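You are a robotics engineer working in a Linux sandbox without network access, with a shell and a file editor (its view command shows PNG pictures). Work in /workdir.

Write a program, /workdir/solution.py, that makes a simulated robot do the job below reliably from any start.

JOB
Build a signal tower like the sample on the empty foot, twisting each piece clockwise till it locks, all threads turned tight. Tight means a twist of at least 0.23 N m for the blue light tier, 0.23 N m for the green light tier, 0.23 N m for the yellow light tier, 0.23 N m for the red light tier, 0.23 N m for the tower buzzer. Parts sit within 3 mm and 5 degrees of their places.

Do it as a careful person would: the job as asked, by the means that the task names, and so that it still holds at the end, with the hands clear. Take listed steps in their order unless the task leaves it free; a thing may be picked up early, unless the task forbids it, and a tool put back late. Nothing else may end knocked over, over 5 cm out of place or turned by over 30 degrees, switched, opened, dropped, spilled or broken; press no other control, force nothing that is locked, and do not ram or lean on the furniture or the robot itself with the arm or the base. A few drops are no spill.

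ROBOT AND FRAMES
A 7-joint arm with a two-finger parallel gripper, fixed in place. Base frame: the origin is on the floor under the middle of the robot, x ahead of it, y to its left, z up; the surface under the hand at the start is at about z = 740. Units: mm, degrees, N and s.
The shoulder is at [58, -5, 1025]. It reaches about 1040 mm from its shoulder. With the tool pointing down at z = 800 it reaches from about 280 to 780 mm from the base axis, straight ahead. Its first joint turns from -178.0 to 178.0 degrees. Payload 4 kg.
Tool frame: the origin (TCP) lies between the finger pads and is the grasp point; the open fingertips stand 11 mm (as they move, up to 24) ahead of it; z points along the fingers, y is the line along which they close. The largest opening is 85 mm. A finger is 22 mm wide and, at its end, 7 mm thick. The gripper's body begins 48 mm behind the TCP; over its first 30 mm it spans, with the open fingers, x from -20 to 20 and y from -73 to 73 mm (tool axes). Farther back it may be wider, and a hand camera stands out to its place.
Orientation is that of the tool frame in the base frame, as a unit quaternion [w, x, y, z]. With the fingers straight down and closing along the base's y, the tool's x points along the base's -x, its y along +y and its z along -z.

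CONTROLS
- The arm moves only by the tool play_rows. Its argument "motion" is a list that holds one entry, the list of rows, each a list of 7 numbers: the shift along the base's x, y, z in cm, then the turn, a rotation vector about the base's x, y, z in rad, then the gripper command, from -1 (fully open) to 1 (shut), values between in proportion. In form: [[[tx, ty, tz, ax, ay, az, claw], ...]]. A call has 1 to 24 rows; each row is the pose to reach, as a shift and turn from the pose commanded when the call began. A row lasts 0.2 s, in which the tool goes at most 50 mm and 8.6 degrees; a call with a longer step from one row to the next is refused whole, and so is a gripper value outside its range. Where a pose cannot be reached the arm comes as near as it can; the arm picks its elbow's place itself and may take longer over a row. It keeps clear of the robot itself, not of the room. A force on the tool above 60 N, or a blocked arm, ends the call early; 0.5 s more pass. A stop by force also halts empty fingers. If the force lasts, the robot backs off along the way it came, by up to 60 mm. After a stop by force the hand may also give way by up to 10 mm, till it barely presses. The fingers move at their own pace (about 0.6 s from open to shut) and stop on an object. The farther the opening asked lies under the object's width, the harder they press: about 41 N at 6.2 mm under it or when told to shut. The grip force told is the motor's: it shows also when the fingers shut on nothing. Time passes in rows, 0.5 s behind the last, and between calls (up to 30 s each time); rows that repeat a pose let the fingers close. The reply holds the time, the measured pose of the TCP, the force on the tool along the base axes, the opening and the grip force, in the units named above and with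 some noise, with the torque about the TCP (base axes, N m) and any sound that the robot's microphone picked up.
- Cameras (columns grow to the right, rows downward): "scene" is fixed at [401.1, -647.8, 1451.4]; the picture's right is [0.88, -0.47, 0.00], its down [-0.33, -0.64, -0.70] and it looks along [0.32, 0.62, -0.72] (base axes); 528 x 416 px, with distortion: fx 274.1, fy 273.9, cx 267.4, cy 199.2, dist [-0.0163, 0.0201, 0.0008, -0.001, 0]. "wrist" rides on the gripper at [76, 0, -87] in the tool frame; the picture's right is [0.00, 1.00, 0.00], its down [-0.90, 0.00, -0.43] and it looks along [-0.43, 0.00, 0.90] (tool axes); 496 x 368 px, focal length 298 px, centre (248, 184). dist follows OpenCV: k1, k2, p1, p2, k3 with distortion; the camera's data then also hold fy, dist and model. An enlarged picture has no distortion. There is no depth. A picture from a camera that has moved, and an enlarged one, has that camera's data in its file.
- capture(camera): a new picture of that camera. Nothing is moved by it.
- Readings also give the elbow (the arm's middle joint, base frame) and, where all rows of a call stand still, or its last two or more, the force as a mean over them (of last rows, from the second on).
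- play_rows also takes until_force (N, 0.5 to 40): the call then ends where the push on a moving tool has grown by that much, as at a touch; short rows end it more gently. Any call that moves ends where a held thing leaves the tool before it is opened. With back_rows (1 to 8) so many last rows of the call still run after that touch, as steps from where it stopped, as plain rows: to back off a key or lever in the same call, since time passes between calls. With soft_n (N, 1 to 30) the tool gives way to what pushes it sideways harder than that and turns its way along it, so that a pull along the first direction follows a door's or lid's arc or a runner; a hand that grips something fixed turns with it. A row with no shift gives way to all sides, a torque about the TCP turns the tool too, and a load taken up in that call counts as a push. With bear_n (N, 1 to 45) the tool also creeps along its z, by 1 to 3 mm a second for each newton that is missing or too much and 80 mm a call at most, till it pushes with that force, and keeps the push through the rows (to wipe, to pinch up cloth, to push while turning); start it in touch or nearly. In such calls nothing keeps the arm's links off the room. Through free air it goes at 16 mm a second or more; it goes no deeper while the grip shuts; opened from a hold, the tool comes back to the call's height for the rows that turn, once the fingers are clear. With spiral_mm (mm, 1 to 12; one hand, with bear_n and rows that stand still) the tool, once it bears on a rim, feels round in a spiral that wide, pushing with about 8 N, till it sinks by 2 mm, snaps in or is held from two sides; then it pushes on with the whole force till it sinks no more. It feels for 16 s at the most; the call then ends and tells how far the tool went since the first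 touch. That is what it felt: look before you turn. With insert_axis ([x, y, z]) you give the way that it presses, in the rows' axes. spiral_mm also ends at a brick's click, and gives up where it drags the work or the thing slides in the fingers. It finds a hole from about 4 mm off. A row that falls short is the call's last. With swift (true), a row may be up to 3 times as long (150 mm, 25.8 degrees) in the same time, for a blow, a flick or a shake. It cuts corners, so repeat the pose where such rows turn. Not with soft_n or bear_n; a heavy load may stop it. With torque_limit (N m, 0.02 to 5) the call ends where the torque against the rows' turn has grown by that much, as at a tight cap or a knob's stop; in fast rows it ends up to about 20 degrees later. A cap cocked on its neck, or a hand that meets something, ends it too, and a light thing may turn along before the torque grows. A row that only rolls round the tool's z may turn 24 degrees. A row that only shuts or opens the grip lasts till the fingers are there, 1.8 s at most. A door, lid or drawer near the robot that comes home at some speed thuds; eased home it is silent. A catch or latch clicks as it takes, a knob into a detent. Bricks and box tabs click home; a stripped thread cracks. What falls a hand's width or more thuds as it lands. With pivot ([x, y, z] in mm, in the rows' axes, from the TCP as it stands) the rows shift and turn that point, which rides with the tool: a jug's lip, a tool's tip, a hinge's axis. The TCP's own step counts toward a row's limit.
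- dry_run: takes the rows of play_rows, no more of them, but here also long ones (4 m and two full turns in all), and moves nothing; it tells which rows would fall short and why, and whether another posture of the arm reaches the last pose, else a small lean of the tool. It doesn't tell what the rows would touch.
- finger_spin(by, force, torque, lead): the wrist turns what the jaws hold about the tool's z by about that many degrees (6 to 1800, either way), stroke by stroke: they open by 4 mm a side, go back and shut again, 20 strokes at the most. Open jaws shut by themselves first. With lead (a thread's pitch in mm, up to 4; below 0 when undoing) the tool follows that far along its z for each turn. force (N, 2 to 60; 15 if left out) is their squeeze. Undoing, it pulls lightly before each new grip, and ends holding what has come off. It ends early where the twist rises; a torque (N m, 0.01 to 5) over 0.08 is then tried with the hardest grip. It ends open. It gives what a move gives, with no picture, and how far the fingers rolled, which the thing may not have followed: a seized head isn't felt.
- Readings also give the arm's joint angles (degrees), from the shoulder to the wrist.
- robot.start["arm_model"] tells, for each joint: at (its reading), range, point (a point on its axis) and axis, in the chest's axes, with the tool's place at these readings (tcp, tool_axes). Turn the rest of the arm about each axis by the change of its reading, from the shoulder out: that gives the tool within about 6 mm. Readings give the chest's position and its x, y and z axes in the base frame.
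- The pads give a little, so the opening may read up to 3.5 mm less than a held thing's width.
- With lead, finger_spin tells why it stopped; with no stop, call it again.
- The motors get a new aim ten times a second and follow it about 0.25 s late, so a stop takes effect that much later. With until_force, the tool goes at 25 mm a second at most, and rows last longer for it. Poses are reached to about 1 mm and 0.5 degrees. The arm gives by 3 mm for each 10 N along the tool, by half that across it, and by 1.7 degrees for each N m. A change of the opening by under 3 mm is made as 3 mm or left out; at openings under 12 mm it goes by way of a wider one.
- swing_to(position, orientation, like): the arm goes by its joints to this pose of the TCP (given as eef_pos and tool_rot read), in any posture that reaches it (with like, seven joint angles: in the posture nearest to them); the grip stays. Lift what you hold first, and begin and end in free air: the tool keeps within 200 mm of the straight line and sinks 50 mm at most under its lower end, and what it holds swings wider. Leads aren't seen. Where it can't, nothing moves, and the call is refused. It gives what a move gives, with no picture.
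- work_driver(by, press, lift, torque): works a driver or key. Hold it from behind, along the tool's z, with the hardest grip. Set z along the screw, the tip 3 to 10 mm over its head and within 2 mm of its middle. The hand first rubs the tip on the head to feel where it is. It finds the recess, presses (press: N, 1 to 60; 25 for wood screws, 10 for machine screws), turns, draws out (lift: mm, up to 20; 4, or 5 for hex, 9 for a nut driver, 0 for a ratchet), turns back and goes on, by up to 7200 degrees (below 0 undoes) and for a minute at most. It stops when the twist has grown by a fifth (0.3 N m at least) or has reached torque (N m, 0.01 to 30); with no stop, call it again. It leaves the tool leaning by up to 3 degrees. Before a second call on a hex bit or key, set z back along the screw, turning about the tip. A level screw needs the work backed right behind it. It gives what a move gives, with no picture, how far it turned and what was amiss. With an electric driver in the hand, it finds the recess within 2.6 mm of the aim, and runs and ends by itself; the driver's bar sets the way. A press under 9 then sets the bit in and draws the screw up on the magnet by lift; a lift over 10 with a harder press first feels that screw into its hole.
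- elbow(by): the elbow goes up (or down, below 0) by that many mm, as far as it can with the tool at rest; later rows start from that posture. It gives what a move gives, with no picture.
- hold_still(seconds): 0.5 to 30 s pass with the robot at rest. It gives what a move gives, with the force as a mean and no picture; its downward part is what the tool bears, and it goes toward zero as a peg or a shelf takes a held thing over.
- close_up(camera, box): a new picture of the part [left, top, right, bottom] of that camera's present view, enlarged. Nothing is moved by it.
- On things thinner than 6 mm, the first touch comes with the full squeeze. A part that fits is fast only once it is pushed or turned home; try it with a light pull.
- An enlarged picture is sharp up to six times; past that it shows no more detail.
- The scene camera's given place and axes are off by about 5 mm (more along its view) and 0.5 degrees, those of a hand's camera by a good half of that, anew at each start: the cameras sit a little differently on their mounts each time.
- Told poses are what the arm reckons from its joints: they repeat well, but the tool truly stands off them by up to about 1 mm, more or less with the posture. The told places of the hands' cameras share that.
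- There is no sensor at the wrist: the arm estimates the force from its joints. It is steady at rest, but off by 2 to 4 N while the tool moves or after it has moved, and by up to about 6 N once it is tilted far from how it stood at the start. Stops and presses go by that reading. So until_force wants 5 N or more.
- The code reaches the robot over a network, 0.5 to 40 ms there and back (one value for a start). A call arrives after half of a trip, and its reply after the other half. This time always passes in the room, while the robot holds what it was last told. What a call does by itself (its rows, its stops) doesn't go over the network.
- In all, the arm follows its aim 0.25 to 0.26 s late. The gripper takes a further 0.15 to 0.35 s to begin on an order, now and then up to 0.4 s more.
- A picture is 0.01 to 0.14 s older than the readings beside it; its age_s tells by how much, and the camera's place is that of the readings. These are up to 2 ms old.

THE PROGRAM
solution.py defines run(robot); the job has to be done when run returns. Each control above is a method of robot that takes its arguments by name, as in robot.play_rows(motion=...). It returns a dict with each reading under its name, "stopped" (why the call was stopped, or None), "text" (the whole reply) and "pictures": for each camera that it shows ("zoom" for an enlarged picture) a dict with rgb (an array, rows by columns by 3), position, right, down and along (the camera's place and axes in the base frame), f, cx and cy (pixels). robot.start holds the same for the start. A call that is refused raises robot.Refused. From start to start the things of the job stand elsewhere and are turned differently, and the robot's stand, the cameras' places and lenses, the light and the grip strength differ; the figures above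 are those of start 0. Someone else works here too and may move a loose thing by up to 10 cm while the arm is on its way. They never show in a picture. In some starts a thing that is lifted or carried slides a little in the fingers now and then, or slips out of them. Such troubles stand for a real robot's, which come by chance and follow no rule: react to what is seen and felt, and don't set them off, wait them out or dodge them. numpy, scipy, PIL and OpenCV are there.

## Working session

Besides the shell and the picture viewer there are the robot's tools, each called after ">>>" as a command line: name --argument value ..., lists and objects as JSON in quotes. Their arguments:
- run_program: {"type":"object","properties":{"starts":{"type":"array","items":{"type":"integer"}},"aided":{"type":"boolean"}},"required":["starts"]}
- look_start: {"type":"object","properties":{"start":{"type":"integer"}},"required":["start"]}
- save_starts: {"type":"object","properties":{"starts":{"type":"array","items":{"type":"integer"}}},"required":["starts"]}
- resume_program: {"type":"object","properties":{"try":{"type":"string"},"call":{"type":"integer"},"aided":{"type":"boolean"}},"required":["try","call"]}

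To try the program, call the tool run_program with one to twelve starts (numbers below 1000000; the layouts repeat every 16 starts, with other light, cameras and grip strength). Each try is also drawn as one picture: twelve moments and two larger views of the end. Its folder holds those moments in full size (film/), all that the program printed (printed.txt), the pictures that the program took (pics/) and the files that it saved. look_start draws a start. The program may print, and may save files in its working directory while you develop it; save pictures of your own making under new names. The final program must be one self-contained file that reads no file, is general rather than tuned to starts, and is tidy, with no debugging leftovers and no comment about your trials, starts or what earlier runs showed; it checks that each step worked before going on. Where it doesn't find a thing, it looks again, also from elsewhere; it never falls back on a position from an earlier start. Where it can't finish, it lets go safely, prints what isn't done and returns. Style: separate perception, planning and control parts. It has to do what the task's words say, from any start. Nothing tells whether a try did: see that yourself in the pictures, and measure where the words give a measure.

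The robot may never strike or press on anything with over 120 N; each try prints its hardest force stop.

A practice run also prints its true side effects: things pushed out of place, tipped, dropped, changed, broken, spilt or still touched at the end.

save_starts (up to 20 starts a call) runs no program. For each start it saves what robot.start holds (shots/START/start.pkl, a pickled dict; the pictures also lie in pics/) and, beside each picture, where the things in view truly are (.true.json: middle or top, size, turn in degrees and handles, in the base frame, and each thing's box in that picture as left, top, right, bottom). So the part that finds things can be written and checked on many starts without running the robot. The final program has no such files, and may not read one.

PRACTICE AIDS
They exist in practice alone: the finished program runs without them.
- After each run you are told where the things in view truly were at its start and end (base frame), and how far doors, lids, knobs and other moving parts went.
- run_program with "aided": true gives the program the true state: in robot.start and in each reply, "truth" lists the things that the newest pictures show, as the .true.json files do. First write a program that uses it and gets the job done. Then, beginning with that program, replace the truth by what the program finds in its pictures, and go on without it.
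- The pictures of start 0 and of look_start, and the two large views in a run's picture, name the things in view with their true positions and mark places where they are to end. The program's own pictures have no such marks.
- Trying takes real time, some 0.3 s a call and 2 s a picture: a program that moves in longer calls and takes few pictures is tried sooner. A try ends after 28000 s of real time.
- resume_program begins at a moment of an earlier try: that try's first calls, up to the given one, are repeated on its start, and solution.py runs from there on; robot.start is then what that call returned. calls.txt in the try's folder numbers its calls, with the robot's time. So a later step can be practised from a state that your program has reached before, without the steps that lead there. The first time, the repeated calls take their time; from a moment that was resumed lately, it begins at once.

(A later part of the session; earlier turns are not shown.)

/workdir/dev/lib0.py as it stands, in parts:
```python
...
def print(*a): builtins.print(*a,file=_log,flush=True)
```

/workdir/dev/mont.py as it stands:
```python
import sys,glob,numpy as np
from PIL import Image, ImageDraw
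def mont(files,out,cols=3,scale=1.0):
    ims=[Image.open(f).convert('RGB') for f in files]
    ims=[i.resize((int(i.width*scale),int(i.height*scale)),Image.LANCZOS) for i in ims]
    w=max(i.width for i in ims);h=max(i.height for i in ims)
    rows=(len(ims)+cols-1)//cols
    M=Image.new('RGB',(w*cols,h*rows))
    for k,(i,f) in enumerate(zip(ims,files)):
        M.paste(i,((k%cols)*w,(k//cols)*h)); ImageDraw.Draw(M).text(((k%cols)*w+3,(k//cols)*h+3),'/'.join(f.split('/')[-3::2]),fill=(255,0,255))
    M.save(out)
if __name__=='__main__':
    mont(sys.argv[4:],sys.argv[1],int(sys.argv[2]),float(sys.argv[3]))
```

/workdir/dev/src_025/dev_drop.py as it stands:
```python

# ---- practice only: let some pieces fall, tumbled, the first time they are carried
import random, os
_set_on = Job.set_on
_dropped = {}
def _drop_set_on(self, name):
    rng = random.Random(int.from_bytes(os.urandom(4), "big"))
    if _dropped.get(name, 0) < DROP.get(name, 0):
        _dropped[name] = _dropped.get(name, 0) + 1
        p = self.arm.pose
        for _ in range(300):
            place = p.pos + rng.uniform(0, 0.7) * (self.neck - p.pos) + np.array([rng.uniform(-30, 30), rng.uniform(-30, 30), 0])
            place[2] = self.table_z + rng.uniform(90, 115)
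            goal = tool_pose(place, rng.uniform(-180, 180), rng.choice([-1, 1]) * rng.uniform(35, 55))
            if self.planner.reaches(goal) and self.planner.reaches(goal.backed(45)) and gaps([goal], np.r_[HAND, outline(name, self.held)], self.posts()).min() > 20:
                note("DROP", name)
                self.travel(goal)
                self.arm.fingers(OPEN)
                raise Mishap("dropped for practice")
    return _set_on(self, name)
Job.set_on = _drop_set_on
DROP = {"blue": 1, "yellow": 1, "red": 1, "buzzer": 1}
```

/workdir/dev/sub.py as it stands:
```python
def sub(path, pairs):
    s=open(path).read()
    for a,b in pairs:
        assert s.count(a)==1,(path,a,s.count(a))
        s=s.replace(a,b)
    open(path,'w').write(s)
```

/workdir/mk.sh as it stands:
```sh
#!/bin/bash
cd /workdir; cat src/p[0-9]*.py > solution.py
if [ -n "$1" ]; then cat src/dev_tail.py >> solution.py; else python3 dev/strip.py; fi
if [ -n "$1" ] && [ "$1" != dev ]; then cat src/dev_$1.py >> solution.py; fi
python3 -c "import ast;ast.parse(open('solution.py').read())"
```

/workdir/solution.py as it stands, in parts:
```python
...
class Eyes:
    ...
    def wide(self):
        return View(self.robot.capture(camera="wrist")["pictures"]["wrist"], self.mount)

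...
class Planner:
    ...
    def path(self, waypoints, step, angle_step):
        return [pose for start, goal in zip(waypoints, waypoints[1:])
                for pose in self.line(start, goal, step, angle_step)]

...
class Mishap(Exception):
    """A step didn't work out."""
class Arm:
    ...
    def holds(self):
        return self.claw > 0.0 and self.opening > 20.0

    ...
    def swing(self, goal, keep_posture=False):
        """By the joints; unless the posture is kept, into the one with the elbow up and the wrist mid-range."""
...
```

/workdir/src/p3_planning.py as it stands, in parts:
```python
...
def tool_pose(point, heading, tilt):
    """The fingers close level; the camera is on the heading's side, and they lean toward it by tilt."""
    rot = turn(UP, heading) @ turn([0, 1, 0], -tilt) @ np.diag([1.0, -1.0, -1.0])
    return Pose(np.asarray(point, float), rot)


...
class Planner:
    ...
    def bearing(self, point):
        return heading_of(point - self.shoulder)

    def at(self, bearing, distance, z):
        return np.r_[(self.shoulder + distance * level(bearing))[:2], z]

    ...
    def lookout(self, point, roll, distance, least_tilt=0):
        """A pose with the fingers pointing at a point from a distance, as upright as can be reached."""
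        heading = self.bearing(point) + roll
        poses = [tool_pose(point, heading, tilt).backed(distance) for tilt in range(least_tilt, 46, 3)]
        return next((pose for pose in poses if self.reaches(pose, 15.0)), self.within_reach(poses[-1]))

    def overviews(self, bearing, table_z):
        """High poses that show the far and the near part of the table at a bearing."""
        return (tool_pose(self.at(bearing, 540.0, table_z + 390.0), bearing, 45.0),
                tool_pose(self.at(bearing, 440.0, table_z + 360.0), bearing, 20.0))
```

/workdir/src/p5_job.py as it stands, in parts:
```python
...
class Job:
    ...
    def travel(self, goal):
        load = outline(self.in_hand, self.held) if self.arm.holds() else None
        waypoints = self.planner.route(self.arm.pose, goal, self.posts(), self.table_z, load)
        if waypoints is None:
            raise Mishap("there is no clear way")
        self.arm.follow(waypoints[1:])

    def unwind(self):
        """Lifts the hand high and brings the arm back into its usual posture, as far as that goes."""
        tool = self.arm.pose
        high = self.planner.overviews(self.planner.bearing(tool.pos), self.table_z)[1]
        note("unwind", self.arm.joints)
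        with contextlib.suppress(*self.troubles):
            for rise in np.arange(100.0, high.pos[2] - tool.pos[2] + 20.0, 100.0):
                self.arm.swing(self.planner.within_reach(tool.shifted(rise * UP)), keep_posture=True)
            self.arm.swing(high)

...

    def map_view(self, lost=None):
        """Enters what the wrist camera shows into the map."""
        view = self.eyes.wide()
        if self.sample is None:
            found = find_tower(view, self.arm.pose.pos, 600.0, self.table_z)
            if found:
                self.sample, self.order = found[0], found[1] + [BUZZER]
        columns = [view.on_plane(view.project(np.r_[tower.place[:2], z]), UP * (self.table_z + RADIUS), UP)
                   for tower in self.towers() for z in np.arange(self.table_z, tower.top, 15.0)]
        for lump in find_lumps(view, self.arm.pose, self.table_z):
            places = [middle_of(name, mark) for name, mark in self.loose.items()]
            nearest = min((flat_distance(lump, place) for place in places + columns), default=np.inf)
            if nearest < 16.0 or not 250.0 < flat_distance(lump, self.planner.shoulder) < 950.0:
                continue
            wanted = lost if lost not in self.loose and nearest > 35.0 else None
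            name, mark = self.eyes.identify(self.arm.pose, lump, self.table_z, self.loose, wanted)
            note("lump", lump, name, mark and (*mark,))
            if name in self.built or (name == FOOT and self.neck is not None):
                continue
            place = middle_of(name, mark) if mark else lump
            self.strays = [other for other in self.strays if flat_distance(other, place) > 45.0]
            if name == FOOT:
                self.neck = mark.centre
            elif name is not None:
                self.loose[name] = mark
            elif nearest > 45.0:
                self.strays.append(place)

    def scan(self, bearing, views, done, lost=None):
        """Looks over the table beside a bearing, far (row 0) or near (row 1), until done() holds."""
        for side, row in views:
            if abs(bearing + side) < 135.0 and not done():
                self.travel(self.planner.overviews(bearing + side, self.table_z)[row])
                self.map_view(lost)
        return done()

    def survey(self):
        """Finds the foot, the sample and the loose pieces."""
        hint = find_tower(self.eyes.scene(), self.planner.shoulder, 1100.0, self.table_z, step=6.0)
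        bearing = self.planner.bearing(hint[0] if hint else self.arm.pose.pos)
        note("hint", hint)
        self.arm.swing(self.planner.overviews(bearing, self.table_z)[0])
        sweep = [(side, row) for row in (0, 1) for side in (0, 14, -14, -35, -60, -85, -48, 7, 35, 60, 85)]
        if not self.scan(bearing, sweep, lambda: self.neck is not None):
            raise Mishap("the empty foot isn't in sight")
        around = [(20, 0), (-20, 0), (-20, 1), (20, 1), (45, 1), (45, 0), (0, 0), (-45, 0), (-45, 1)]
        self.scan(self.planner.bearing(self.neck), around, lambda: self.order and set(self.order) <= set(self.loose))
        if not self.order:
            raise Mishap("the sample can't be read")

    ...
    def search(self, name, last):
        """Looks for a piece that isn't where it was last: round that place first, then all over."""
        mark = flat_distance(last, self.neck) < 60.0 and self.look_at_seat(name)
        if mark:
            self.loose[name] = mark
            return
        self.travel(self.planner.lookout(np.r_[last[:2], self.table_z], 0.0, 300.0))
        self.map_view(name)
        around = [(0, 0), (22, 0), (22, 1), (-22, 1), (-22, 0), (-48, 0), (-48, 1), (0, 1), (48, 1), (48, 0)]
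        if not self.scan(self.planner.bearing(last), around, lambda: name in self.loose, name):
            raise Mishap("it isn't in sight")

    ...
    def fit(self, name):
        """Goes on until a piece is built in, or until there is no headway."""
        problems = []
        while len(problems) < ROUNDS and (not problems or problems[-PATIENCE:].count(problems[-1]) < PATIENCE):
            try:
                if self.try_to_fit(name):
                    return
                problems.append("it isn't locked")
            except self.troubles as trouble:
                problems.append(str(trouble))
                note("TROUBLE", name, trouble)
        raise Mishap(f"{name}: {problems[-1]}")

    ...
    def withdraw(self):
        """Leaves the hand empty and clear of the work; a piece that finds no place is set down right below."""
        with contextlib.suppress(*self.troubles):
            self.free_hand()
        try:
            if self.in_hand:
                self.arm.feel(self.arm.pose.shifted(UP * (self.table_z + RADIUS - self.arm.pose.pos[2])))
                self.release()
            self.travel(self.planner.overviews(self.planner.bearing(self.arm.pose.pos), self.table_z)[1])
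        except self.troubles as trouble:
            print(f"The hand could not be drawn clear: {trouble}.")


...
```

>>> run_program --starts '[212,213,214,215,216,217,218,219,220,221,222,223]' --aided true

```text
start 212: the program ran to its end; ended at 42 s after 33 calls; force stops 0; side effects: none; picture: runs/029_start212/film.png
truly, at the start (base frame, mm): blue light tier middle [785.0, 34.0, 762.0], turned 157.0 degrees; green light tier middle [694.0, -182.0, 762.0], turned -52.0 degrees; yellow light tier middle [611.0, -128.0, 762.0], turned -81.0 degrees; red light tier middle [877.0, 159.0, 762.0], turned 47.0 degrees; tower buzzer middle [654.0, 285.0, 754.0], turned 40.0 degrees
truly, at the end (base frame, mm): blue light tier middle [785.0, 34.0, 762.0], turned 157.0 degrees; green light tier middle [694.0, -182.0, 762.0], turned -52.0 degrees; yellow light tier middle [611.0, -128.0, 762.0], turned -81.0 degrees; red light tier middle [877.0, 159.0, 762.0], turned 47.0 degrees; tower buzzer middle [654.0, 285.0, 754.0], turned 40.0 degrees; white light tier middle [628.0, -280.0, 762.0], turned -90.0 degrees
The tower is built and tight: survey only

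start 213: the program ran to its end; ended at 44 s after 36 calls; force stops 0; side effects: none; picture: runs/029_start213/film.png
truly, at the start (base frame, mm): blue light tier middle [684.0, -74.0, 762.0], turned -153.0 degrees; green light tier middle [772.0, 100.0, 762.0], turned 2.0 degrees; yellow light tier middle [487.0, 11.0, 762.0], turned -96.0 degrees; red light tier middle [597.0, 208.0, 762.0], turned -41.0 degrees; tower buzzer middle [570.0, 331.0, 754.0], turned 15.0 degrees
truly, at the end (base frame, mm): blue light tier middle [684.0, -74.0, 762.0], turned -153.0 degrees; green light tier middle [772.0, 100.0, 762.0], turned 2.0 degrees; yellow light tier middle [487.0, 11.0, 762.0], turned -96.0 degrees; red light tier middle [597.0, 208.0, 762.0], turned -41.0 degrees; tower buzzer middle [570.0, 331.0, 754.0], turned 15.0 degrees; white light tier middle [628.0, -180.0, 762.0], turned -90.0 degrees
The tower is built and tight: survey only

start 214: the program ran to its end; ended at 44 s after 35 calls; force stops 0; side effects: none; picture: runs/029_start214/film.png
truly, at the start (base frame, mm): blue light tier middle [839.0, -224.0, 762.0], turned -69.0 degrees; green light tier middle [684.0, 146.0, 762.0], turned -15.0 degrees; yellow light tier middle [719.0, -143.0, 762.0], turned 124.0 degrees; red light tier middle [607.0, 183.0, 762.0], turned 11.0 degrees; tower buzzer middle [489.0, 244.0, 754.0], turned -25.0 degrees
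truly, at the end (base frame, mm): blue light tier middle [839.0, -224.0, 762.0], turned -69.0 degrees; green light tier middle [684.0, 146.0, 762.0], turned -15.0 degrees; yellow light tier middle [719.0, -143.0, 762.0], turned 124.0 degrees; red light tier middle [607.0, 183.0, 762.0], turned 11.0 degrees; tower buzzer middle [489.0, 244.0, 754.0], turned -25.0 degrees; white light tier middle [678.0, -230.0, 762.0], turned -90.0 degrees
The tower is built and tight: survey only

start 215: the program ran to its end; ended at 38 s after 32 calls; force stops 0; side effects: none; picture: runs/029_start215/film.png
truly, at the start (base frame, mm): blue light tier middle [77.0, -479.0, 762.0], turned -64.0 degrees; green light tier middle [322.0, -682.0, 762.0], turned 34.0 degrees; yellow light tier middle [8.0, -583.0, 762.0], turned -1.0 degrees; red light tier middle [128.0, -753.0, 762.0], turned 149.0 degrees; tower buzzer middle [442.0, -592.0, 754.0], turned 96.0 degrees; white light tier middle [-130.0, -578.0, 762.0], turned 180.0 degrees
truly, at the end (base frame, mm): blue light tier middle [77.0, -479.0, 762.0], turned -64.0 degrees; green light tier middle [322.0, -682.0, 762.0], turned 34.0 degrees; yellow light tier middle [8.0, -583.0, 762.0], turned -1.0 degrees; red light tier middle [128.0, -753.0, 762.0], turned 149.0 degrees; tower buzzer middle [442.0, -592.0, 754.0], turned 96.0 degrees; white light tier middle [-130.0, -578.0, 762.0], turned 180.0 degrees
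The tower is built and tight: survey only

start 216: the program ran to its end; ended at 40 s after 30 calls; force stops 0; side effects: none; picture: runs/029_start216/film.png
truly, at the start (base frame, mm): blue light tier middle [664.0, -137.0, 762.0], turned -91.0 degrees; green light tier middle [631.0, 228.0, 762.0], turned 40.0 degrees; yellow light tier middle [576.0, -130.0, 762.0], turned 17.0 degrees; red light tier middle [736.0, -188.0, 762.0], turned -178.0 degrees; tower buzzer middle [788.0, 180.0, 754.0], turned -19.0 degrees
truly, at the end (base frame, mm): blue light tier middle [664.0, -137.0, 762.0], turned -91.0 degrees; green light tier middle [631.0, 228.0, 762.0], turned 40.0 degrees; yellow light tier middle [576.0, -130.0, 762.0], turned 17.0 degrees; red light tier middle [736.0, -188.0, 762.0], turned -178.0 degrees; tower buzzer middle [788.0, 180.0, 754.0], turned -19.0 degrees; white light tier middle [628.0, -280.0, 762.0], turned -90.0 degrees
The tower is built and tight: survey only

start 217: the program ran to its end; ended at 45 s after 43 calls; force stops 0; side effects: none; picture: runs/029_start217/film.png
truly, at the start (base frame, mm): blue light tier middle [765.0, 23.0, 762.0], turned 109.0 degrees; green light tier middle [475.0, 302.0, 762.0], turned 95.0 degrees; yellow light tier middle [742.0, 242.0, 762.0], turned -22.0 degrees; red light tier middle [562.0, 300.0, 762.0], turned 103.0 degrees; tower buzzer middle [608.0, 404.0, 754.0], turned 9.0 degrees; white light tier middle [628.0, -80.0, 762.0], turned -90.0 degrees
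truly, at the end (base frame, mm): blue light tier middle [765.0, 23.0, 762.0], turned 109.0 degrees; green light tier middle [475.0, 302.0, 762.0], turned 95.0 degrees; yellow light tier middle [742.0, 242.0, 762.0], turned -22.0 degrees; red light tier middle [562.0, 300.0, 762.0], turned 103.0 degrees; tower buzzer middle [608.0, 404.0, 754.0], turned 9.0 degrees; white light tier middle [628.0, -80.0, 762.0], turned -90.0 degrees
The tower is built and tight: survey only

start 218: the program ran to its end; ended at 44 s after 36 calls; force stops 0; side effects: none; picture: runs/029_start218/film.png
truly, at the start (base frame, mm): blue light tier middle [641.0, -107.0, 762.0], turned -71.0 degrees; green light tier middle [567.0, 177.0, 762.0], turned 167.0 degrees; yellow light tier middle [535.0, 4.0, 762.0], turned -43.0 degrees; red light tier middle [742.0, -85.0, 762.0], turned 113.0 degrees; tower buzzer middle [690.0, 137.0, 754.0], turned 40.0 degrees
truly, at the end (base frame, mm): blue light tier middle [641.0, -107.0, 762.0], turned -71.0 degrees; green light tier middle [567.0, 177.0, 762.0], turned 167.0 degrees; yellow light tier middle [535.0, 4.0, 762.0], turned -43.0 degrees; red light tier middle [742.0, -85.0, 762.0], turned 113.0 degrees; tower buzzer middle [690.0, 137.0, 754.0], turned 40.0 degrees; white light tier middle [628.0, -230.0, 762.0], turned -90.0 degrees
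The tower is built and tight: survey only

start 219: the program ran to its end; ended at 42 s after 36 calls; force stops 0; side effects: none; picture: runs/029_start219/film.png
truly, at the start (base frame, mm): blue light tier middle [847.0, -90.0, 762.0], turned -114.0 degrees; green light tier middle [754.0, 121.0, 762.0], turned 107.0 degrees; yellow light tier middle [572.0, 39.0, 762.0], turned 19.0 degrees; red light tier middle [614.0, -274.0, 762.0], turned 25.0 degrees; tower buzzer middle [730.0, -49.0, 754.0], turned -175.0 degrees; white light tier middle [628.0, -380.0, 762.0], turned -90.0 degrees
truly, at the end (base frame, mm): blue light tier middle [847.0, -90.0, 762.0], turned -114.0 degrees; green light tier middle [754.0, 121.0, 762.0], turned 107.0 degrees; yellow light tier middle [572.0, 39.0, 762.0], turned 19.0 degrees; red light tier middle [614.0, -274.0, 762.0], turned 25.0 degrees; tower buzzer middle [730.0, -49.0, 754.0], turned -175.0 degrees; white light tier middle [628.0, -380.0, 762.0], turned -90.0 degrees
The tower is built and tight: survey only

start 220: the program ran to its end; ended at 48 s after 39 calls; force stops 0; side effects: none; picture: runs/029_start220/film.png
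truly, at the start (base frame, mm): blue light tier middle [445.0, -138.0, 762.0], turned 114.0 degrees; green light tier middle [694.0, 137.0, 762.0], turned -118.0 degrees; yellow light tier middle [750.0, -303.0, 762.0], turned -102.0 degrees; red light tier middle [786.0, 5.0, 762.0], turned 83.0 degrees; tower buzzer middle [476.0, 81.0, 754.0], turned -40.0 degrees; white light tier middle [628.0, -280.0, 762.0], turned -90.0 degrees
truly, at the end (base frame, mm): blue light tier middle [445.0, -138.0, 762.0], turned 114.0 degrees; green light tier middle [694.0, 137.0, 762.0], turned -118.0 degrees; yellow light tier middle [750.0, -303.0, 762.0], turned -102.0 degrees; red light tier middle [786.0, 5.0, 762.0], turned 83.0 degrees; tower buzzer middle [476.0, 81.0, 754.0], turned -40.0 degrees; white light tier middle [628.0, -280.0, 762.0], turned -90.0 degrees
The tower is built and tight: survey only

start 221: the program ran to its end; ended at 39 s after 28 calls; force stops 0; side effects: none; picture: runs/029_start221/film.png
truly, at the start (base frame, mm): blue light tier middle [610.0, -234.0, 762.0], turned -180.0 degrees; green light tier middle [789.0, 57.0, 762.0], turned -79.0 degrees; yellow light tier middle [872.0, -93.0, 762.0], turned -39.0 degrees; red light tier middle [639.0, 61.0, 762.0], turned -174.0 degrees; tower buzzer middle [571.0, -108.0, 754.0], turned 62.0 degrees
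truly, at the end (base frame, mm): blue light tier middle [610.0, -234.0, 762.0], turned -180.0 degrees; green light tier middle [789.0, 57.0, 762.0], turned -79.0 degrees; yellow light tier middle [872.0, -93.0, 762.0], turned -39.0 degrees; red light tier middle [639.0, 61.0, 762.0], turned -174.0 degrees; tower buzzer middle [571.0, -108.0, 754.0], turned 62.0 degrees
The tower is built and tight: survey only

start 222: the program ran to its end; ended at 42 s after 36 calls; force stops 0; side effects: none; picture: runs/029_start222/film.png
truly, at the start (base frame, mm): blue light tier middle [111.0, -542.0, 762.0], turned 79.0 degrees; green light tier middle [384.0, -605.0, 762.0], turned 151.0 degrees; yellow light tier middle [0.0, -660.0, 762.0], turned 58.0 degrees; red light tier middle [351.0, -775.0, 762.0], turned -162.0 degrees; tower buzzer middle [507.0, -532.0, 754.0], turned -98.0 degrees
truly, at the end (base frame, mm): blue light tier middle [111.0, -542.0, 762.0], turned 79.0 degrees; green light tier middle [384.0, -605.0, 762.0], turned 151.0 degrees; yellow light tier middle [0.0, -660.0, 762.0], turned 58.0 degrees; red light tier middle [351.0, -775.0, 762.0], turned -162.0 degrees; tower buzzer middle [507.0, -532.0, 754.0], turned -98.0 degrees; white light tier middle [-80.0, -628.0, 762.0], turned 180.0 degrees
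The tower is built and tight: survey only

start 223: the program ran to its end; ended at 39 s after 28 calls; force stops 0; side effects: none; picture: runs/029_start223/film.png
truly, at the start (base frame, mm): blue light tier middle [719.0, -286.0, 762.0], turned 48.0 degrees; green light tier middle [877.0, -54.0, 762.0], turned -49.0 degrees; yellow light tier middle [498.0, -67.0, 762.0], turned -13.0 degrees; red light tier middle [781.0, 83.0, 762.0], turned -118.0 degrees; tower buzzer middle [487.0, 195.0, 754.0], turned 109.0 degrees
truly, at the end (base frame, mm): blue light tier middle [719.0, -286.0, 762.0], turned 48.0 degrees; green light tier middle [877.0, -54.0, 762.0], turned -49.0 degrees; yellow light tier middle [498.0, -67.0, 762.0], turned -13.0 degrees; red light tier middle [781.0, 83.0, 762.0], turned -118.0 degrees; tower buzzer middle [487.0, 195.0, 754.0], turned 109.0 degrees; white light tier middle [628.0, -330.0, 762.0], turned -90.0 degrees
The tower is built and tight: survey only
```

```bash
cd /workdir && for d in runs/02[89]_start*; do echo "$(basename $d) $(grep '^hint' $d/log.txt | cut -c1-12) $(grep '^SURVEY' $d/log.txt | tr -d "'" ) $(grep '^mount' $d/log.txt | sed 's/.*\[/[/') $(grep -c '!!' $d/log.txt)"; done
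python3 - <<'EOF'
import sys; sys.path.insert(0,'dev')
from sub import sub
sub('src/p5_job.py', [
('''                problems.append(str(trouble))
''','''                problems.append(str(trouble))
                print(f"Setback with the {name} piece: {trouble}.")
'''),
])
EOF
./mk.sh && awk 'length>120{print FNR": "length}' solution.py; grep -cE "note\(|truth|open\(|survey only" solution.py; md5sum solution.py; cp solution.py dev/solution_final_b.py
```

```text
028_start1011 hint (array( SURVEY [blue, green, yellow, red, buzzer] [blue, buzzer, green, other, red, yellow] 7 [647.8  70.4 790.3] 0
028_start200 hint (array( SURVEY [blue, green, yellow, red, buzzer] [blue, buzzer, green, other, red, yellow] 2 [647.9 -30.4 790.2] 0
028_start201 hint (array( SURVEY [blue, green, yellow, red, buzzer] [blue, buzzer, green, other, red, yellow] 2 [648.  169.7 790.4] 0
028_start203 hint (array( SURVEY [blue, green, yellow, red, buzzer] [blue, buzzer, green, other, red, yellow] 2 [ 647.8 -130.7  790.7] 0
028_start204 hint (array( SURVEY [blue, green, yellow, red, buzzer] [buzzer, green, other, red, yellow] 8 [647.9 -30.  790.5] 0
028_start205 hint (array( SURVEY [blue, green, yellow, red, buzzer] [blue, buzzer, green, other, red, yellow] 1 [698.3 -80.  790.6] 0
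028_start206 hint None SURVEY [blue, green, yellow, red, buzzer] [blue, buzzer, green, other, red, yellow] 1 [ 170.  -647.7  790.4] 0
028_start207 hint (array( SURVEY [blue, green, yellow, red, buzzer] [blue, buzzer, green, red, yellow] 2 [649.2 -80.3 790.5] 0
028_start208 hint (array( SURVEY [blue, green, yellow, red, buzzer] [blue, buzzer, green, other, red, yellow] 2 [647.6 -29.  790.5] 0
028_start209 hint (array( SURVEY [blue, green, yellow, red, buzzer] [blue, buzzer, green, other, red, yellow] 3 [ 220.2 -598.2  790.4] 0
028_start210 hint (array( SURVEY [blue, green, yellow, red, buzzer] [blue, buzzer, green, other, red, yellow] 3 [647.7  70.5 790.4] 0
028_start211 hint (array( SURVEY [blue, green, yellow, red, buzzer] [blue, buzzer, green, other, red, yellow] 3 [647.4  69.7 790.3] 0
029_start212 hint (array( SURVEY [blue, green, yellow, red, buzzer] [blue, buzzer, green, other, red, yellow] 2 [647.7 -30.3 790.3] 0
029_start213 hint (array( SURVEY [blue, green, yellow, red, buzzer] [blue, buzzer, green, other, red, yellow] 3 [648.2  69.9 790.6] 0
029_start214 hint (array( SURVEY [blue, green, yellow, red, buzzer] [blue, buzzer, green, other, red, yellow] 1 [698.3  19.7 790.5] 0
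029_start215 hint (array( SURVEY [blue, green, yellow, red, buzzer] [blue, buzzer, green, other, red, yellow] 2 [ 119.4 -598.4  790.6] 0
029_start216 hint None SURVEY [blue, green, yellow, red, buzzer] [blue, buzzer, green, red, yellow] 2 [648.2 -30.5 790.9] 0
029_start217 hint (array( SURVEY [blue, green, yellow, red, buzzer] [blue, buzzer, green, other, red, yellow] 5 [648.  168.6 790.9] 0
029_start218 hint (array( SURVEY [blue, green, yellow, red, buzzer] [blue, buzzer, green, other, red, yellow] 2 [648.   19.5 790.1] 0
029_start219 hint (array( SURVEY [blue, green, yellow, red, buzzer] [blue, buzzer, green, other, red, yellow] 3 [ 648.3 -130.1  789.7] 0
029_start220 hint (array( SURVEY [blue, green, yellow, red, buzzer] [blue, buzzer, green, other, red, yellow] 2 [649.3 -29.2 790.3] 0
029_start221 hint (array( SURVEY [blue, green, yellow, red, buzzer] [blue, buzzer, green, other, red, yellow] 1 [698.9 -80.9 790.1] 0
029_start222 hint (array( SURVEY [blue, green, yellow, red, buzzer] [blue, buzzer, green, other, red, yellow] 1 [ 169.  -647.8  790.3] 0
029_start223 hint (array( SURVEY [blue, green, yellow, red, buzzer] [blue, buzzer, green, red, yellow] 1 [648.3 -80.2 790.3] 0
0
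de5d0db667741fce3d2eae59aad7fcf3  solution.py
```

```bash
cd /workdir && cut -c1-150 runs/028_start204/log.txt | grep -E "^lump" ; P=runs/028_start204/pics; python3 dev/mont.py /tmp/m.png 4 0.62 $(ls $P/*_wrist.png | tail -n +2 | head -12)
```

```text
lump [648.  -31.9 765. ] foot (array([649.7, -30.4, 790. ]), array([0., 0., 1.]))
lump [ 756.  -309.9  765. ] yellow (array([ 753.3, -305.6,  784. ]), array([0., 0., 1.]))
lump [790.    6.1 765. ] red (array([788.9,   5.6, 784. ]), array([0., 0., 1.]))
lump [ 966.  -225.9  765. ] None None
lump [696.5 136.2 765. ] green (array([696.8, 136.8, 784. ]), array([0., 0., 1.]))
lump [ 968.5 -173.8  765. ] None None
lump [ 968.5 -121.8  765. ] None None
lump [ 631.5 -283.4  765. ] other (array([ 629.9, -281.9,  784. ]), array([0., 0., 1.]))
lump [ 965.5 -281.4  765. ] None None
lump [ 445.  -140.3  765. ] None (array([ 446.5, -139.5,  784. ]), array([0., 0., 1.]))
lump [477.9  81.1 765. ] buzzer (array([478.2,  80.9, 769. ]), array([0., 0., 1.]))
lump [ 76.6 469.  765. ] None None
lump [255.  669.6 765. ] None None
lump [ 170.5 -461.2  765. ] None None
lump [ 732.5 -307.2  765. ] None None
lump [  18.5 -479.2  765. ] None None
```

View /tmp/m.png

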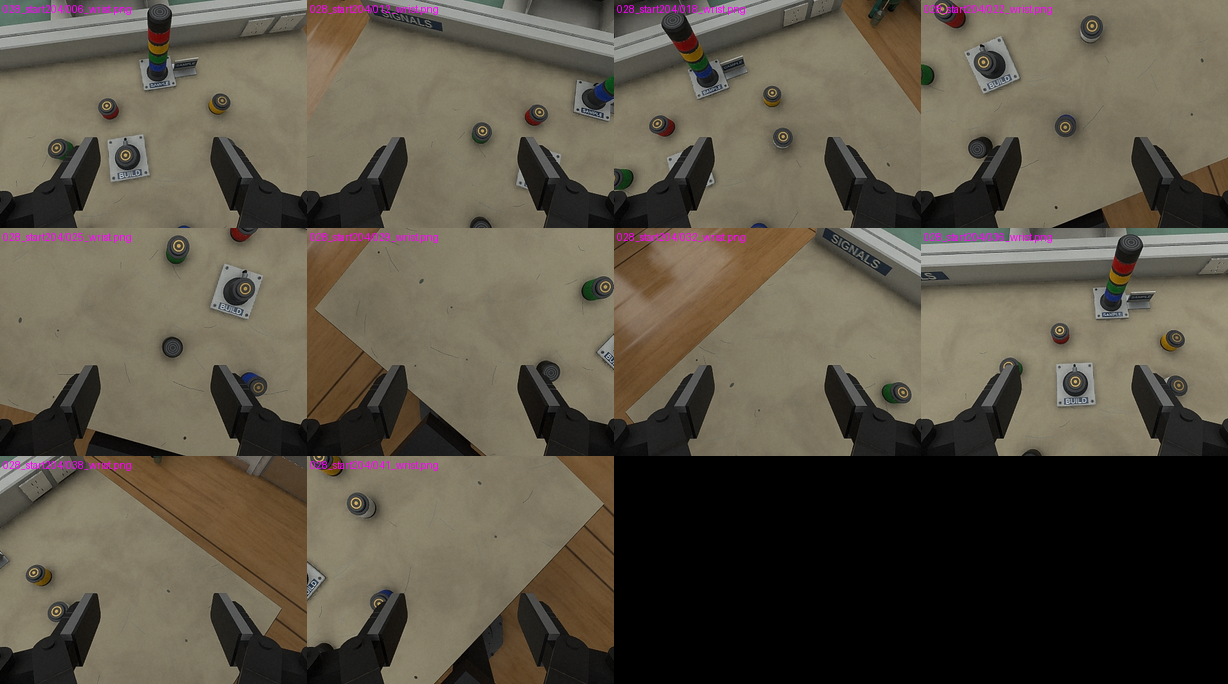

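```bash
cd /workdir && python3 - <<'EOF'
import sys; sys.path.insert(0,'dev')
from sub import sub
sub('src/p3_planning.py', [
('''    def overviews(self, bearing, table_z):
        """High poses that show the far and the near part of the table at a bearing."""
        return (tool_pose(self.at(bearing, 540.0, table_z + 390.0), bearing, 45.0),
                tool_pose(self.at(bearing, 440.0, table_z + 360.0), bearing, 20.0))
''','''    def closer_look(self, place, table_z):
        """A pose above the towers' height that shows a place, and the side of what stands there."""
        return self.lookout(np.r_[place[:2], table_z], 0.0, 300.0)

    def overview(self, bearing, table_z, near=False):
        """A high pose that shows the far or the near part of the table at a bearing."""
        distance, height, tilt = (440.0, 360.0, 20.0) if near else (540.0, 390.0, 45.0)
        return tool_pose(self.at(bearing, distance, table_z + height), bearing, tilt)

    def sweep(self, bearing, views, table_z):
        """Overviews beside a bearing; each view is an angle to the side, and whether it is a near one."""
        return [self.overview(bearing + side, table_z, near) for side, near in views if abs(bearing + side) < 135.0]
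'''),
])
sub('src/p5_job.py', [
('''        high = self.planner.overviews(self.planner.bearing(tool.pos), self.table_z)[1]
''','''        high = self.planner.overview(self.planner.bearing(tool.pos), self.table_z, near=True)
'''),
('''    def map_view(self, lost=None):
        """Enters what the wrist camera shows into the map."""
        view = self.eyes.wide()
''','''    def map_view(self, pose, lost):
        """Enters what the wrist camera shows from a pose into the map; returns the places of unnamed tiers."""
        self.travel(pose)
        view, unnamed = self.eyes.wide(), []
'''),
('''            elif nearest > 45.0:
                self.strays.append(place)

    def scan(self, bearing, views, done, lost=None):
        """Looks over the table beside a bearing, far (row 0) or near (row 1), until done() holds."""
        for side, row in views:
            if abs(bearing + side) < 135.0 and not done():
                self.travel(self.planner.overviews(bearing + side, self.table_z)[row])
                self.map_view(lost)
        return done()
''','''            elif nearest > 45.0:
                self.strays.append(place)
                if mark:
                    unnamed.append(place)
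        return unnamed

    def scan(self, poses, done, lost=None):
        """Maps the table from one pose after another until done() holds; unnamed tiers get a closer look."""
        for pose in poses:
            if done():
                break
            for place in self.map_view(pose, lost):
                if not done():
                    self.map_view(self.planner.closer_look(place, self.table_z), lost)
        return done()
'''),
('''        self.arm.swing(self.planner.overviews(bearing, self.table_z)[0])
        sweep = [(side, row) for row in (0, 1) for side in (0, 14, -14, -35, -60, -85, -48, 7, 35, 60, 85)]
        if not self.scan(bearing, sweep, lambda: self.neck is not None):
            raise Mishap("the empty foot isn't in sight")
        around = [(20, 0), (-20, 0), (-20, 1), (20, 1), (45, 1), (45, 0), (0, 0), (-45, 0), (-45, 1)]
        self.scan(self.planner.bearing(self.neck), around, lambda: self.order and set(self.order) <= set(self.loose))
''','''        self.arm.swing(self.planner.overview(bearing, self.table_z))
        views = [(side, near) for near in (0, 1) for side in (0, 14, -14, -35, -60, -85, -48, 7, 35, 60, 85)]
        if not self.scan(self.planner.sweep(bearing, views, self.table_z), lambda: self.neck is not None):
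            raise Mishap("the empty foot isn't in sight")
        views = [(20, 0), (-20, 0), (-20, 1), (20, 1), (45, 1), (45, 0), (0, 0), (-45, 0), (-45, 1)]
        poses = self.planner.sweep(self.planner.bearing(self.neck), views, self.table_z)
        self.scan(poses, lambda: self.order and set(self.order) <= set(self.loose))
'''),
('''        self.travel(self.planner.lookout(np.r_[last[:2], self.table_z], 0.0, 300.0))
        self.map_view(name)
        around = [(0, 0), (22, 0), (22, 1), (-22, 1), (-22, 0), (-48, 0), (-48, 1), (0, 1), (48, 1), (48, 0)]
        if not self.scan(self.planner.bearing(last), around, lambda: name in self.loose, name):
''','''        views = [(0, 0), (22, 0), (22, 1), (-22, 1), (-22, 0), (-48, 0), (-48, 1), (0, 1), (48, 1), (48, 0)]
        poses = self.planner.sweep(self.planner.bearing(last), views, self.table_z)
        if not self.scan([self.planner.closer_look(last, self.table_z), *poses], lambda: name in self.loose, name):
'''),
('''            self.travel(self.planner.overviews(self.planner.bearing(self.arm.pose.pos), self.table_z)[1])
''','''            self.travel(self.planner.overview(self.planner.bearing(self.arm.pose.pos), self.table_z, near=True))
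'''),
])
EOF
grep -n "overviews" src/*.py; ./mk.sh && awk 'length>120{print FNR": "length}' solution.py; ./mk.sh drop; tail -1 src/dev_drop.py; sed -i '$ s/.*/DROP = {"green": 1, "buzzer": 1}/' src/dev_drop.py; ./mk.sh drop; tail -1 solution.py
```

```text
DROP = {"blue": 1, "yellow": 1, "red": 1, "buzzer": 1}
DROP = {"green": 1, "buzzer": 1}
```

>>> run_program --starts '[204,1011,220,1004,217,210,215,216,206,207]' --aided true

```text
start 204: the program ran to its end; ended at 383 s after 289 calls; force stops 0; side effects: none; picture: runs/030_start204/film.png
truly, at the start (base frame, mm): blue light tier middle [445.0, -138.0, 762.0], turned 114.0 degrees; green light tier middle [694.0, 137.0, 762.0], turned -118.0 degrees; yellow light tier middle [750.0, -303.0, 762.0], turned -102.0 degrees; red light tier middle [786.0, 5.0, 762.0], turned 83.0 degrees; tower buzzer middle [476.0, 81.0, 754.0], turned -40.0 degrees; white light tier middle [628.0, -280.0, 762.0], turned -90.0 degrees
truly, at the end (base frame, mm): blue light tier middle [648.0, -30.0, 806.0], turned 96.0 degrees; green light tier middle [648.0, -30.0, 844.0], turned -135.0 degrees; yellow light tier middle [648.0, -30.0, 883.0], turned -116.0 degrees; red light tier middle [648.0, -30.0, 921.0], turned 45.0 degrees; tower buzzer middle [648.0, -30.0, 951.0], turned -162.0 degrees; white light tier middle [628.0, -280.0, 762.0], turned -90.0 degrees
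Setback with the green piece: dropped for practice.
Setback with the buzzer piece: dropped for practice.
The tower is built and tight: blue, green, yellow, red, buzzer

start 1011: the program ran to its end; ended at 326 s after 273 calls; force stops 0; side effects: none; picture: runs/030_start1011/film.png
truly, at the start (base frame, mm): blue light tier middle [690.0, -56.0, 762.0], turned 83.0 degrees; green light tier middle [511.0, -31.0, 762.0], turned 146.0 degrees; yellow light tier middle [584.0, 210.0, 762.0], turned -165.0 degrees; red light tier middle [773.0, -88.0, 762.0], turned 73.0 degrees; tower buzzer middle [776.0, 77.0, 754.0], turned 50.0 degrees
truly, at the end (base frame, mm): blue light tier middle [648.0, 70.0, 806.0], turned 105.0 degrees; green light tier middle [648.0, 70.0, 844.0], turned 124.0 degrees; yellow light tier middle [648.0, 70.0, 883.0], turned 144.0 degrees; red light tier middle [648.0, 70.0, 921.0], turned 36.0 degrees; tower buzzer middle [648.0, 70.0, 951.0], turned -129.0 degrees; white light tier middle [628.0, -180.0, 762.0], turned -90.0 degrees
Setback with the green piece: stopped in row 6: the held thing left the tool; the commanded pose is now the measured one.
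Setback with the buzzer piece: dropped for practice.
Setback with the buzzer piece: stopped in row 7: the held thing left the tool; the commanded pose is now the measured one.
The tower is built and tight: blue, green, yellow, red, buzzer

start 220: the program ran to its end; ended at 390 s after 286 calls; force stops 0; side effects: none; picture: runs/030_start220/film.png
truly, at the start (base frame, mm): blue light tier middle [445.0, -138.0, 762.0], turned 114.0 degrees; green light tier middle [694.0, 137.0, 762.0], turned -118.0 degrees; yellow light tier middle [750.0, -303.0, 762.0], turned -102.0 degrees; red light tier middle [786.0, 5.0, 762.0], turned 83.0 degrees; tower buzzer middle [476.0, 81.0, 754.0], turned -40.0 degrees; white light tier middle [628.0, -280.0, 762.0], turned -90.0 degrees
truly, at the end (base frame, mm): blue light tier middle [648.0, -30.0, 806.0], turned 94.0 degrees; green light tier middle [648.0, -30.0, 844.0], turned 131.0 degrees; yellow light tier middle [648.0, -30.0, 883.0], turned -116.0 degrees; red light tier middle [648.0, -30.0, 921.0], turned 44.0 degrees; tower buzzer middle [648.0, -30.0, 951.0], turned 174.0 degrees; white light tier middle [628.0, -280.0, 762.0], turned -90.0 degrees
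Setback with the green piece: dropped for practice.
Setback with the buzzer piece: dropped for practice.
The tower is built and tight: blue, green, yellow, red, buzzer

start 1004: the program ran to its end; ended at 381 s after 289 calls; force stops 0; side effects: none; picture: runs/030_start1004/film.png
truly, at the start (base frame, mm): blue light tier middle [445.0, -138.0, 762.0], turned 114.0 degrees; green light tier middle [694.0, 137.0, 762.0], turned -118.0 degrees; yellow light tier middle [750.0, -303.0, 762.0], turned -102.0 degrees; red light tier middle [786.0, 5.0, 762.0], turned 83.0 degrees; tower buzzer middle [476.0, 81.0, 754.0], turned -40.0 degrees
truly, at the end (base frame, mm): blue light tier middle [648.0, -30.0, 806.0], turned 95.0 degrees; green light tier middle [648.0, -30.0, 844.0], turned 85.0 degrees; yellow light tier middle [648.0, -30.0, 883.0], turned -117.0 degrees; red light tier middle [648.0, -30.0, 921.0], turned 43.0 degrees; tower buzzer middle [648.0, -30.0, 951.0], turned 21.0 degrees; white light tier middle [628.0, -280.0, 762.0], turned -90.0 degrees
Setback with the green piece: dropped for practice.
Setback with the green piece: stopped in row 6: the held thing left the tool; the commanded pose is now the measured one.
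Setback with the buzzer piece: dropped for practice.
The tower is built and tight: blue, green, yellow, red, buzzer

start 217: the program ran to its end; ended at 410 s after 439 calls; force stops 0; side effects: none; picture: runs/030_start217/film.png
truly, at the start (base frame, mm): blue light tier middle [765.0, 23.0, 762.0], turned 109.0 degrees; green light tier middle [475.0, 302.0, 762.0], turned 95.0 degrees; yellow light tier middle [742.0, 242.0, 762.0], turned -22.0 degrees; red light tier middle [562.0, 300.0, 762.0], turned 103.0 degrees; tower buzzer middle [608.0, 404.0, 754.0], turned 9.0 degrees; white light tier middle [628.0, -80.0, 762.0], turned -90.0 degrees
truly, at the end (base frame, mm): blue light tier middle [648.0, 170.0, 806.0], turned -11.0 degrees; green light tier middle [499.0, 282.0, 773.0], turned 13.0 degrees; yellow light tier middle [742.0, 242.0, 762.0], turned -22.0 degrees; red light tier middle [562.0, 300.0, 762.0], turned 103.0 degrees; tower buzzer middle [608.0, 404.0, 754.0], turned 9.0 degrees
Setback with the blue piece: stopped in row 5: the held thing left the tool; the commanded pose is now the measured one.
Setback with the blue piece: stopped in row 5: the held thing left the tool; the commanded pose is now the measured one.
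Setback with the blue piece: stopped in row 5: the held thing left the tool; the commanded pose is now the measured one.
Setback with the blue piece: stopped in row 8: the held thing left the tool; the commanded pose is now the measured one.
Setback with the green piece: dropped for practice.
Setback with the green piece: it isn't in sight.
Setback with the green piece: it isn't in sight.
Setback with the green piece: it isn't in sight.
Setback with the green piece: it isn't in sight.
Setback with the green piece: it isn't in sight.
Setback with the green piece: it isn't in sight.
Setback with the green piece: it isn't in sight.
Setback with the green piece: it isn't in sight.
Stopped (green: it isn't in sight). Not done: green, yellow, red, buzzer.

start 210: the program ran to its end; ended at 529 s after 367 calls; force stops 0; side effects: none; picture: runs/030_start210/film.png
truly, at the start (base frame, mm): blue light tier middle [437.0, 5.0, 762.0], turned -180.0 degrees; green light tier middle [745.0, -15.0, 762.0], turned -12.0 degrees; yellow light tier middle [616.0, -87.0, 762.0], turned -119.0 degrees; red light tier middle [540.0, 112.0, 762.0], turned 63.0 degrees; tower buzzer middle [632.0, 344.0, 754.0], turned -122.0 degrees; white light tier middle [628.0, -180.0, 762.0], turned -90.0 degrees
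truly, at the end (base frame, mm): blue light tier middle [648.0, 70.0, 806.0], turned 152.0 degrees; green light tier middle [648.0, 70.0, 844.0], turned 94.0 degrees; yellow light tier middle [648.0, 70.0, 883.0], turned -107.0 degrees; red light tier middle [648.0, 70.0, 921.0], turned -113.0 degrees; tower buzzer middle [648.0, 70.0, 951.0], turned -54.0 degrees; white light tier middle [628.0, -180.0, 762.0], turned -90.0 degrees
Setback with the green piece: dropped for practice.
Setback with the green piece: it can't be gripped.
Setback with the green piece: it can't be gripped.
Setback with the green piece: it can't be gripped.
Setback with the buzzer piece: dropped for practice.
The tower is built and tight: blue, green, yellow, red, buzzer

start 215: the program ran to its end; ended at 370 s after 293 calls; force stops 0; side effects: none; picture: runs/030_start215/film.png
truly, at the start (base frame, mm): blue light tier middle [77.0, -479.0, 762.0], turned -64.0 degrees; green light tier middle [322.0, -682.0, 762.0], turned 34.0 degrees; yellow light tier middle [8.0, -583.0, 762.0], turned -1.0 degrees; red light tier middle [128.0, -753.0, 762.0], turned 149.0 degrees; tower buzzer middle [442.0, -592.0, 754.0], turned 96.0 degrees; white light tier middle [-130.0, -578.0, 762.0], turned 180.0 degrees
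truly, at the end (base frame, mm): blue light tier middle [120.0, -598.0, 806.0], turned -84.0 degrees; green light tier middle [120.0, -598.0, 844.0], turned 94.0 degrees; yellow light tier middle [120.0, -598.0, 883.0], turned -19.0 degrees; red light tier middle [120.0, -598.0, 921.0], turned 117.0 degrees; tower buzzer middle [120.0, -598.0, 951.0], turned -46.0 degrees; white light tier middle [-130.0, -578.0, 762.0], turned 180.0 degrees
Setback with the green piece: dropped for practice.
Setback with the buzzer piece: dropped for practice.
The tower is built and tight: blue, green, yellow, red, buzzer

start 216: the program ran to its end; ended at 496 s after 369 calls; force stops 0; side effects: none; picture: runs/030_start216/film.png
truly, at the start (base frame, mm): blue light tier middle [664.0, -137.0, 762.0], turned -91.0 degrees; green light tier middle [631.0, 228.0, 762.0], turned 40.0 degrees; yellow light tier middle [576.0, -130.0, 762.0], turned 17.0 degrees; red light tier middle [736.0, -188.0, 762.0], turned -178.0 degrees; tower buzzer middle [788.0, 180.0, 754.0], turned -19.0 degrees
truly, at the end (base frame, mm): blue light tier middle [648.0, -30.0, 806.0], turned 108.0 degrees; green light tier middle [648.0, -30.0, 844.0], turned -87.0 degrees; yellow light tier middle [648.0, -30.0, 883.0], turned 98.0 degrees; red light tier middle [648.0, -30.0, 921.0], turned 159.0 degrees; tower buzzer middle [648.0, -30.0, 951.0], turned 94.0 degrees; white light tier middle [628.0, -280.0, 762.0], turned -90.0 degrees
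Setback with the green piece: dropped for practice.
Setback with the buzzer piece: dropped for practice.
The tower is built and tight: blue, green, yellow, red, buzzer

start 206: the program ran to its end; ended at 370 s after 286 calls; force stops 0; side effects: none; picture: runs/030_start206/film.png
truly, at the start (base frame, mm): blue light tier middle [111.0, -542.0, 762.0], turned 79.0 degrees; green light tier middle [384.0, -605.0, 762.0], turned 151.0 degrees; yellow light tier middle [0.0, -660.0, 762.0], turned 58.0 degrees; red light tier middle [351.0, -775.0, 762.0], turned -162.0 degrees; tower buzzer middle [507.0, -532.0, 754.0], turned -98.0 degrees; white light tier middle [-80.0, -628.0, 762.0], turned 180.0 degrees
truly, at the end (base frame, mm): blue light tier middle [170.0, -648.0, 806.0], turned 31.0 degrees; green light tier middle [170.0, -648.0, 844.0], turned -49.0 degrees; yellow light tier middle [170.0, -648.0, 883.0], turned 7.0 degrees; red light tier middle [170.0, -648.0, 921.0], turned 148.0 degrees; tower buzzer middle [170.0, -648.0, 951.0], turned -62.0 degrees; white light tier middle [-80.0, -628.0, 762.0], turned 180.0 degrees
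Setback with the green piece: dropped for practice.
Setback with the buzzer piece: dropped for practice.
The tower is built and tight: blue, green, yellow, red, buzzer

start 207: the program ran to its end; ended at 161 s after 133 calls; force stops 2, the hardest at 65 N; side effects: none; picture: runs/030_start207/film.png
truly, at the start (base frame, mm): blue light tier middle [719.0, -286.0, 762.0], turned 48.0 degrees; green light tier middle [877.0, -54.0, 762.0], turned -49.0 degrees; yellow light tier middle [498.0, -67.0, 762.0], turned -13.0 degrees; red light tier middle [781.0, 83.0, 762.0], turned -118.0 degrees; tower buzzer middle [487.0, 195.0, 754.0], turned 109.0 degrees
truly, at the end (base frame, mm): blue light tier middle [648.0, -80.0, 806.0], turned 18.0 degrees; green light tier middle [895.0, -115.0, 765.0], turned 118.0 degrees; yellow light tier middle [498.0, -67.0, 762.0], turned -13.0 degrees; red light tier middle [781.0, 83.0, 762.0], turned -118.0 degrees; tower buzzer middle [487.0, 195.0, 754.0], turned 109.0 degrees; white light tier middle [628.0, -330.0, 762.0], turned -90.0 degrees
Setback with the green piece: dropped for practice.
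Setback with the green piece: the arm fell short.
Setback with the green piece: the arm fell short.
Setback with the green piece: the arm fell short.
Setback with the green piece: stopped in row 3: the force on the tool passed its limit at 65 N (the readings are from after the stop); the commanded pose is now the measured one.
Setback with the green piece: the arm fell short.
Setback with the green piece: the arm fell short.
Setback with the green piece: the arm fell short.
Setback with the green piece: stopped in row 3: the force on the tool passed its limit at 64 N (the readings are from after the stop); the commanded pose is now the measured one.
Setback with the green piece: the arm fell short.
Setback with the green piece: the arm fell short.
Setback with the green piece: the arm fell short.
Setback with the green piece: stopped in row 4: the arm was blocked (hand on something outside); the commanded pose is now the measured one.
Setback with the green piece: the arm fell short.
Setback with the green piece: the arm fell short.
Setback with the green piece: the arm fell short.
Setback with the green piece: the arm fell short.
Setback with the green piece: stopped in row 4: the arm was blocked (hand on something outside); the commanded pose is now the measured one.
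Setback with the green piece: the arm fell short.
Setback with the green piece: the arm fell short.
Setback with the green piece: the arm fell short.
Setback with the green piece: the arm fell short.
Setback with the green piece: stopped in row 4: the arm was blocked (hand on something outside); the commanded pose is now the measured one.
Setback with the green piece: the arm fell short.
Stopped (green: the arm fell short). Not done: green, yellow, red, buzzer.
The hand could not be drawn clear: the arm fell short.
```

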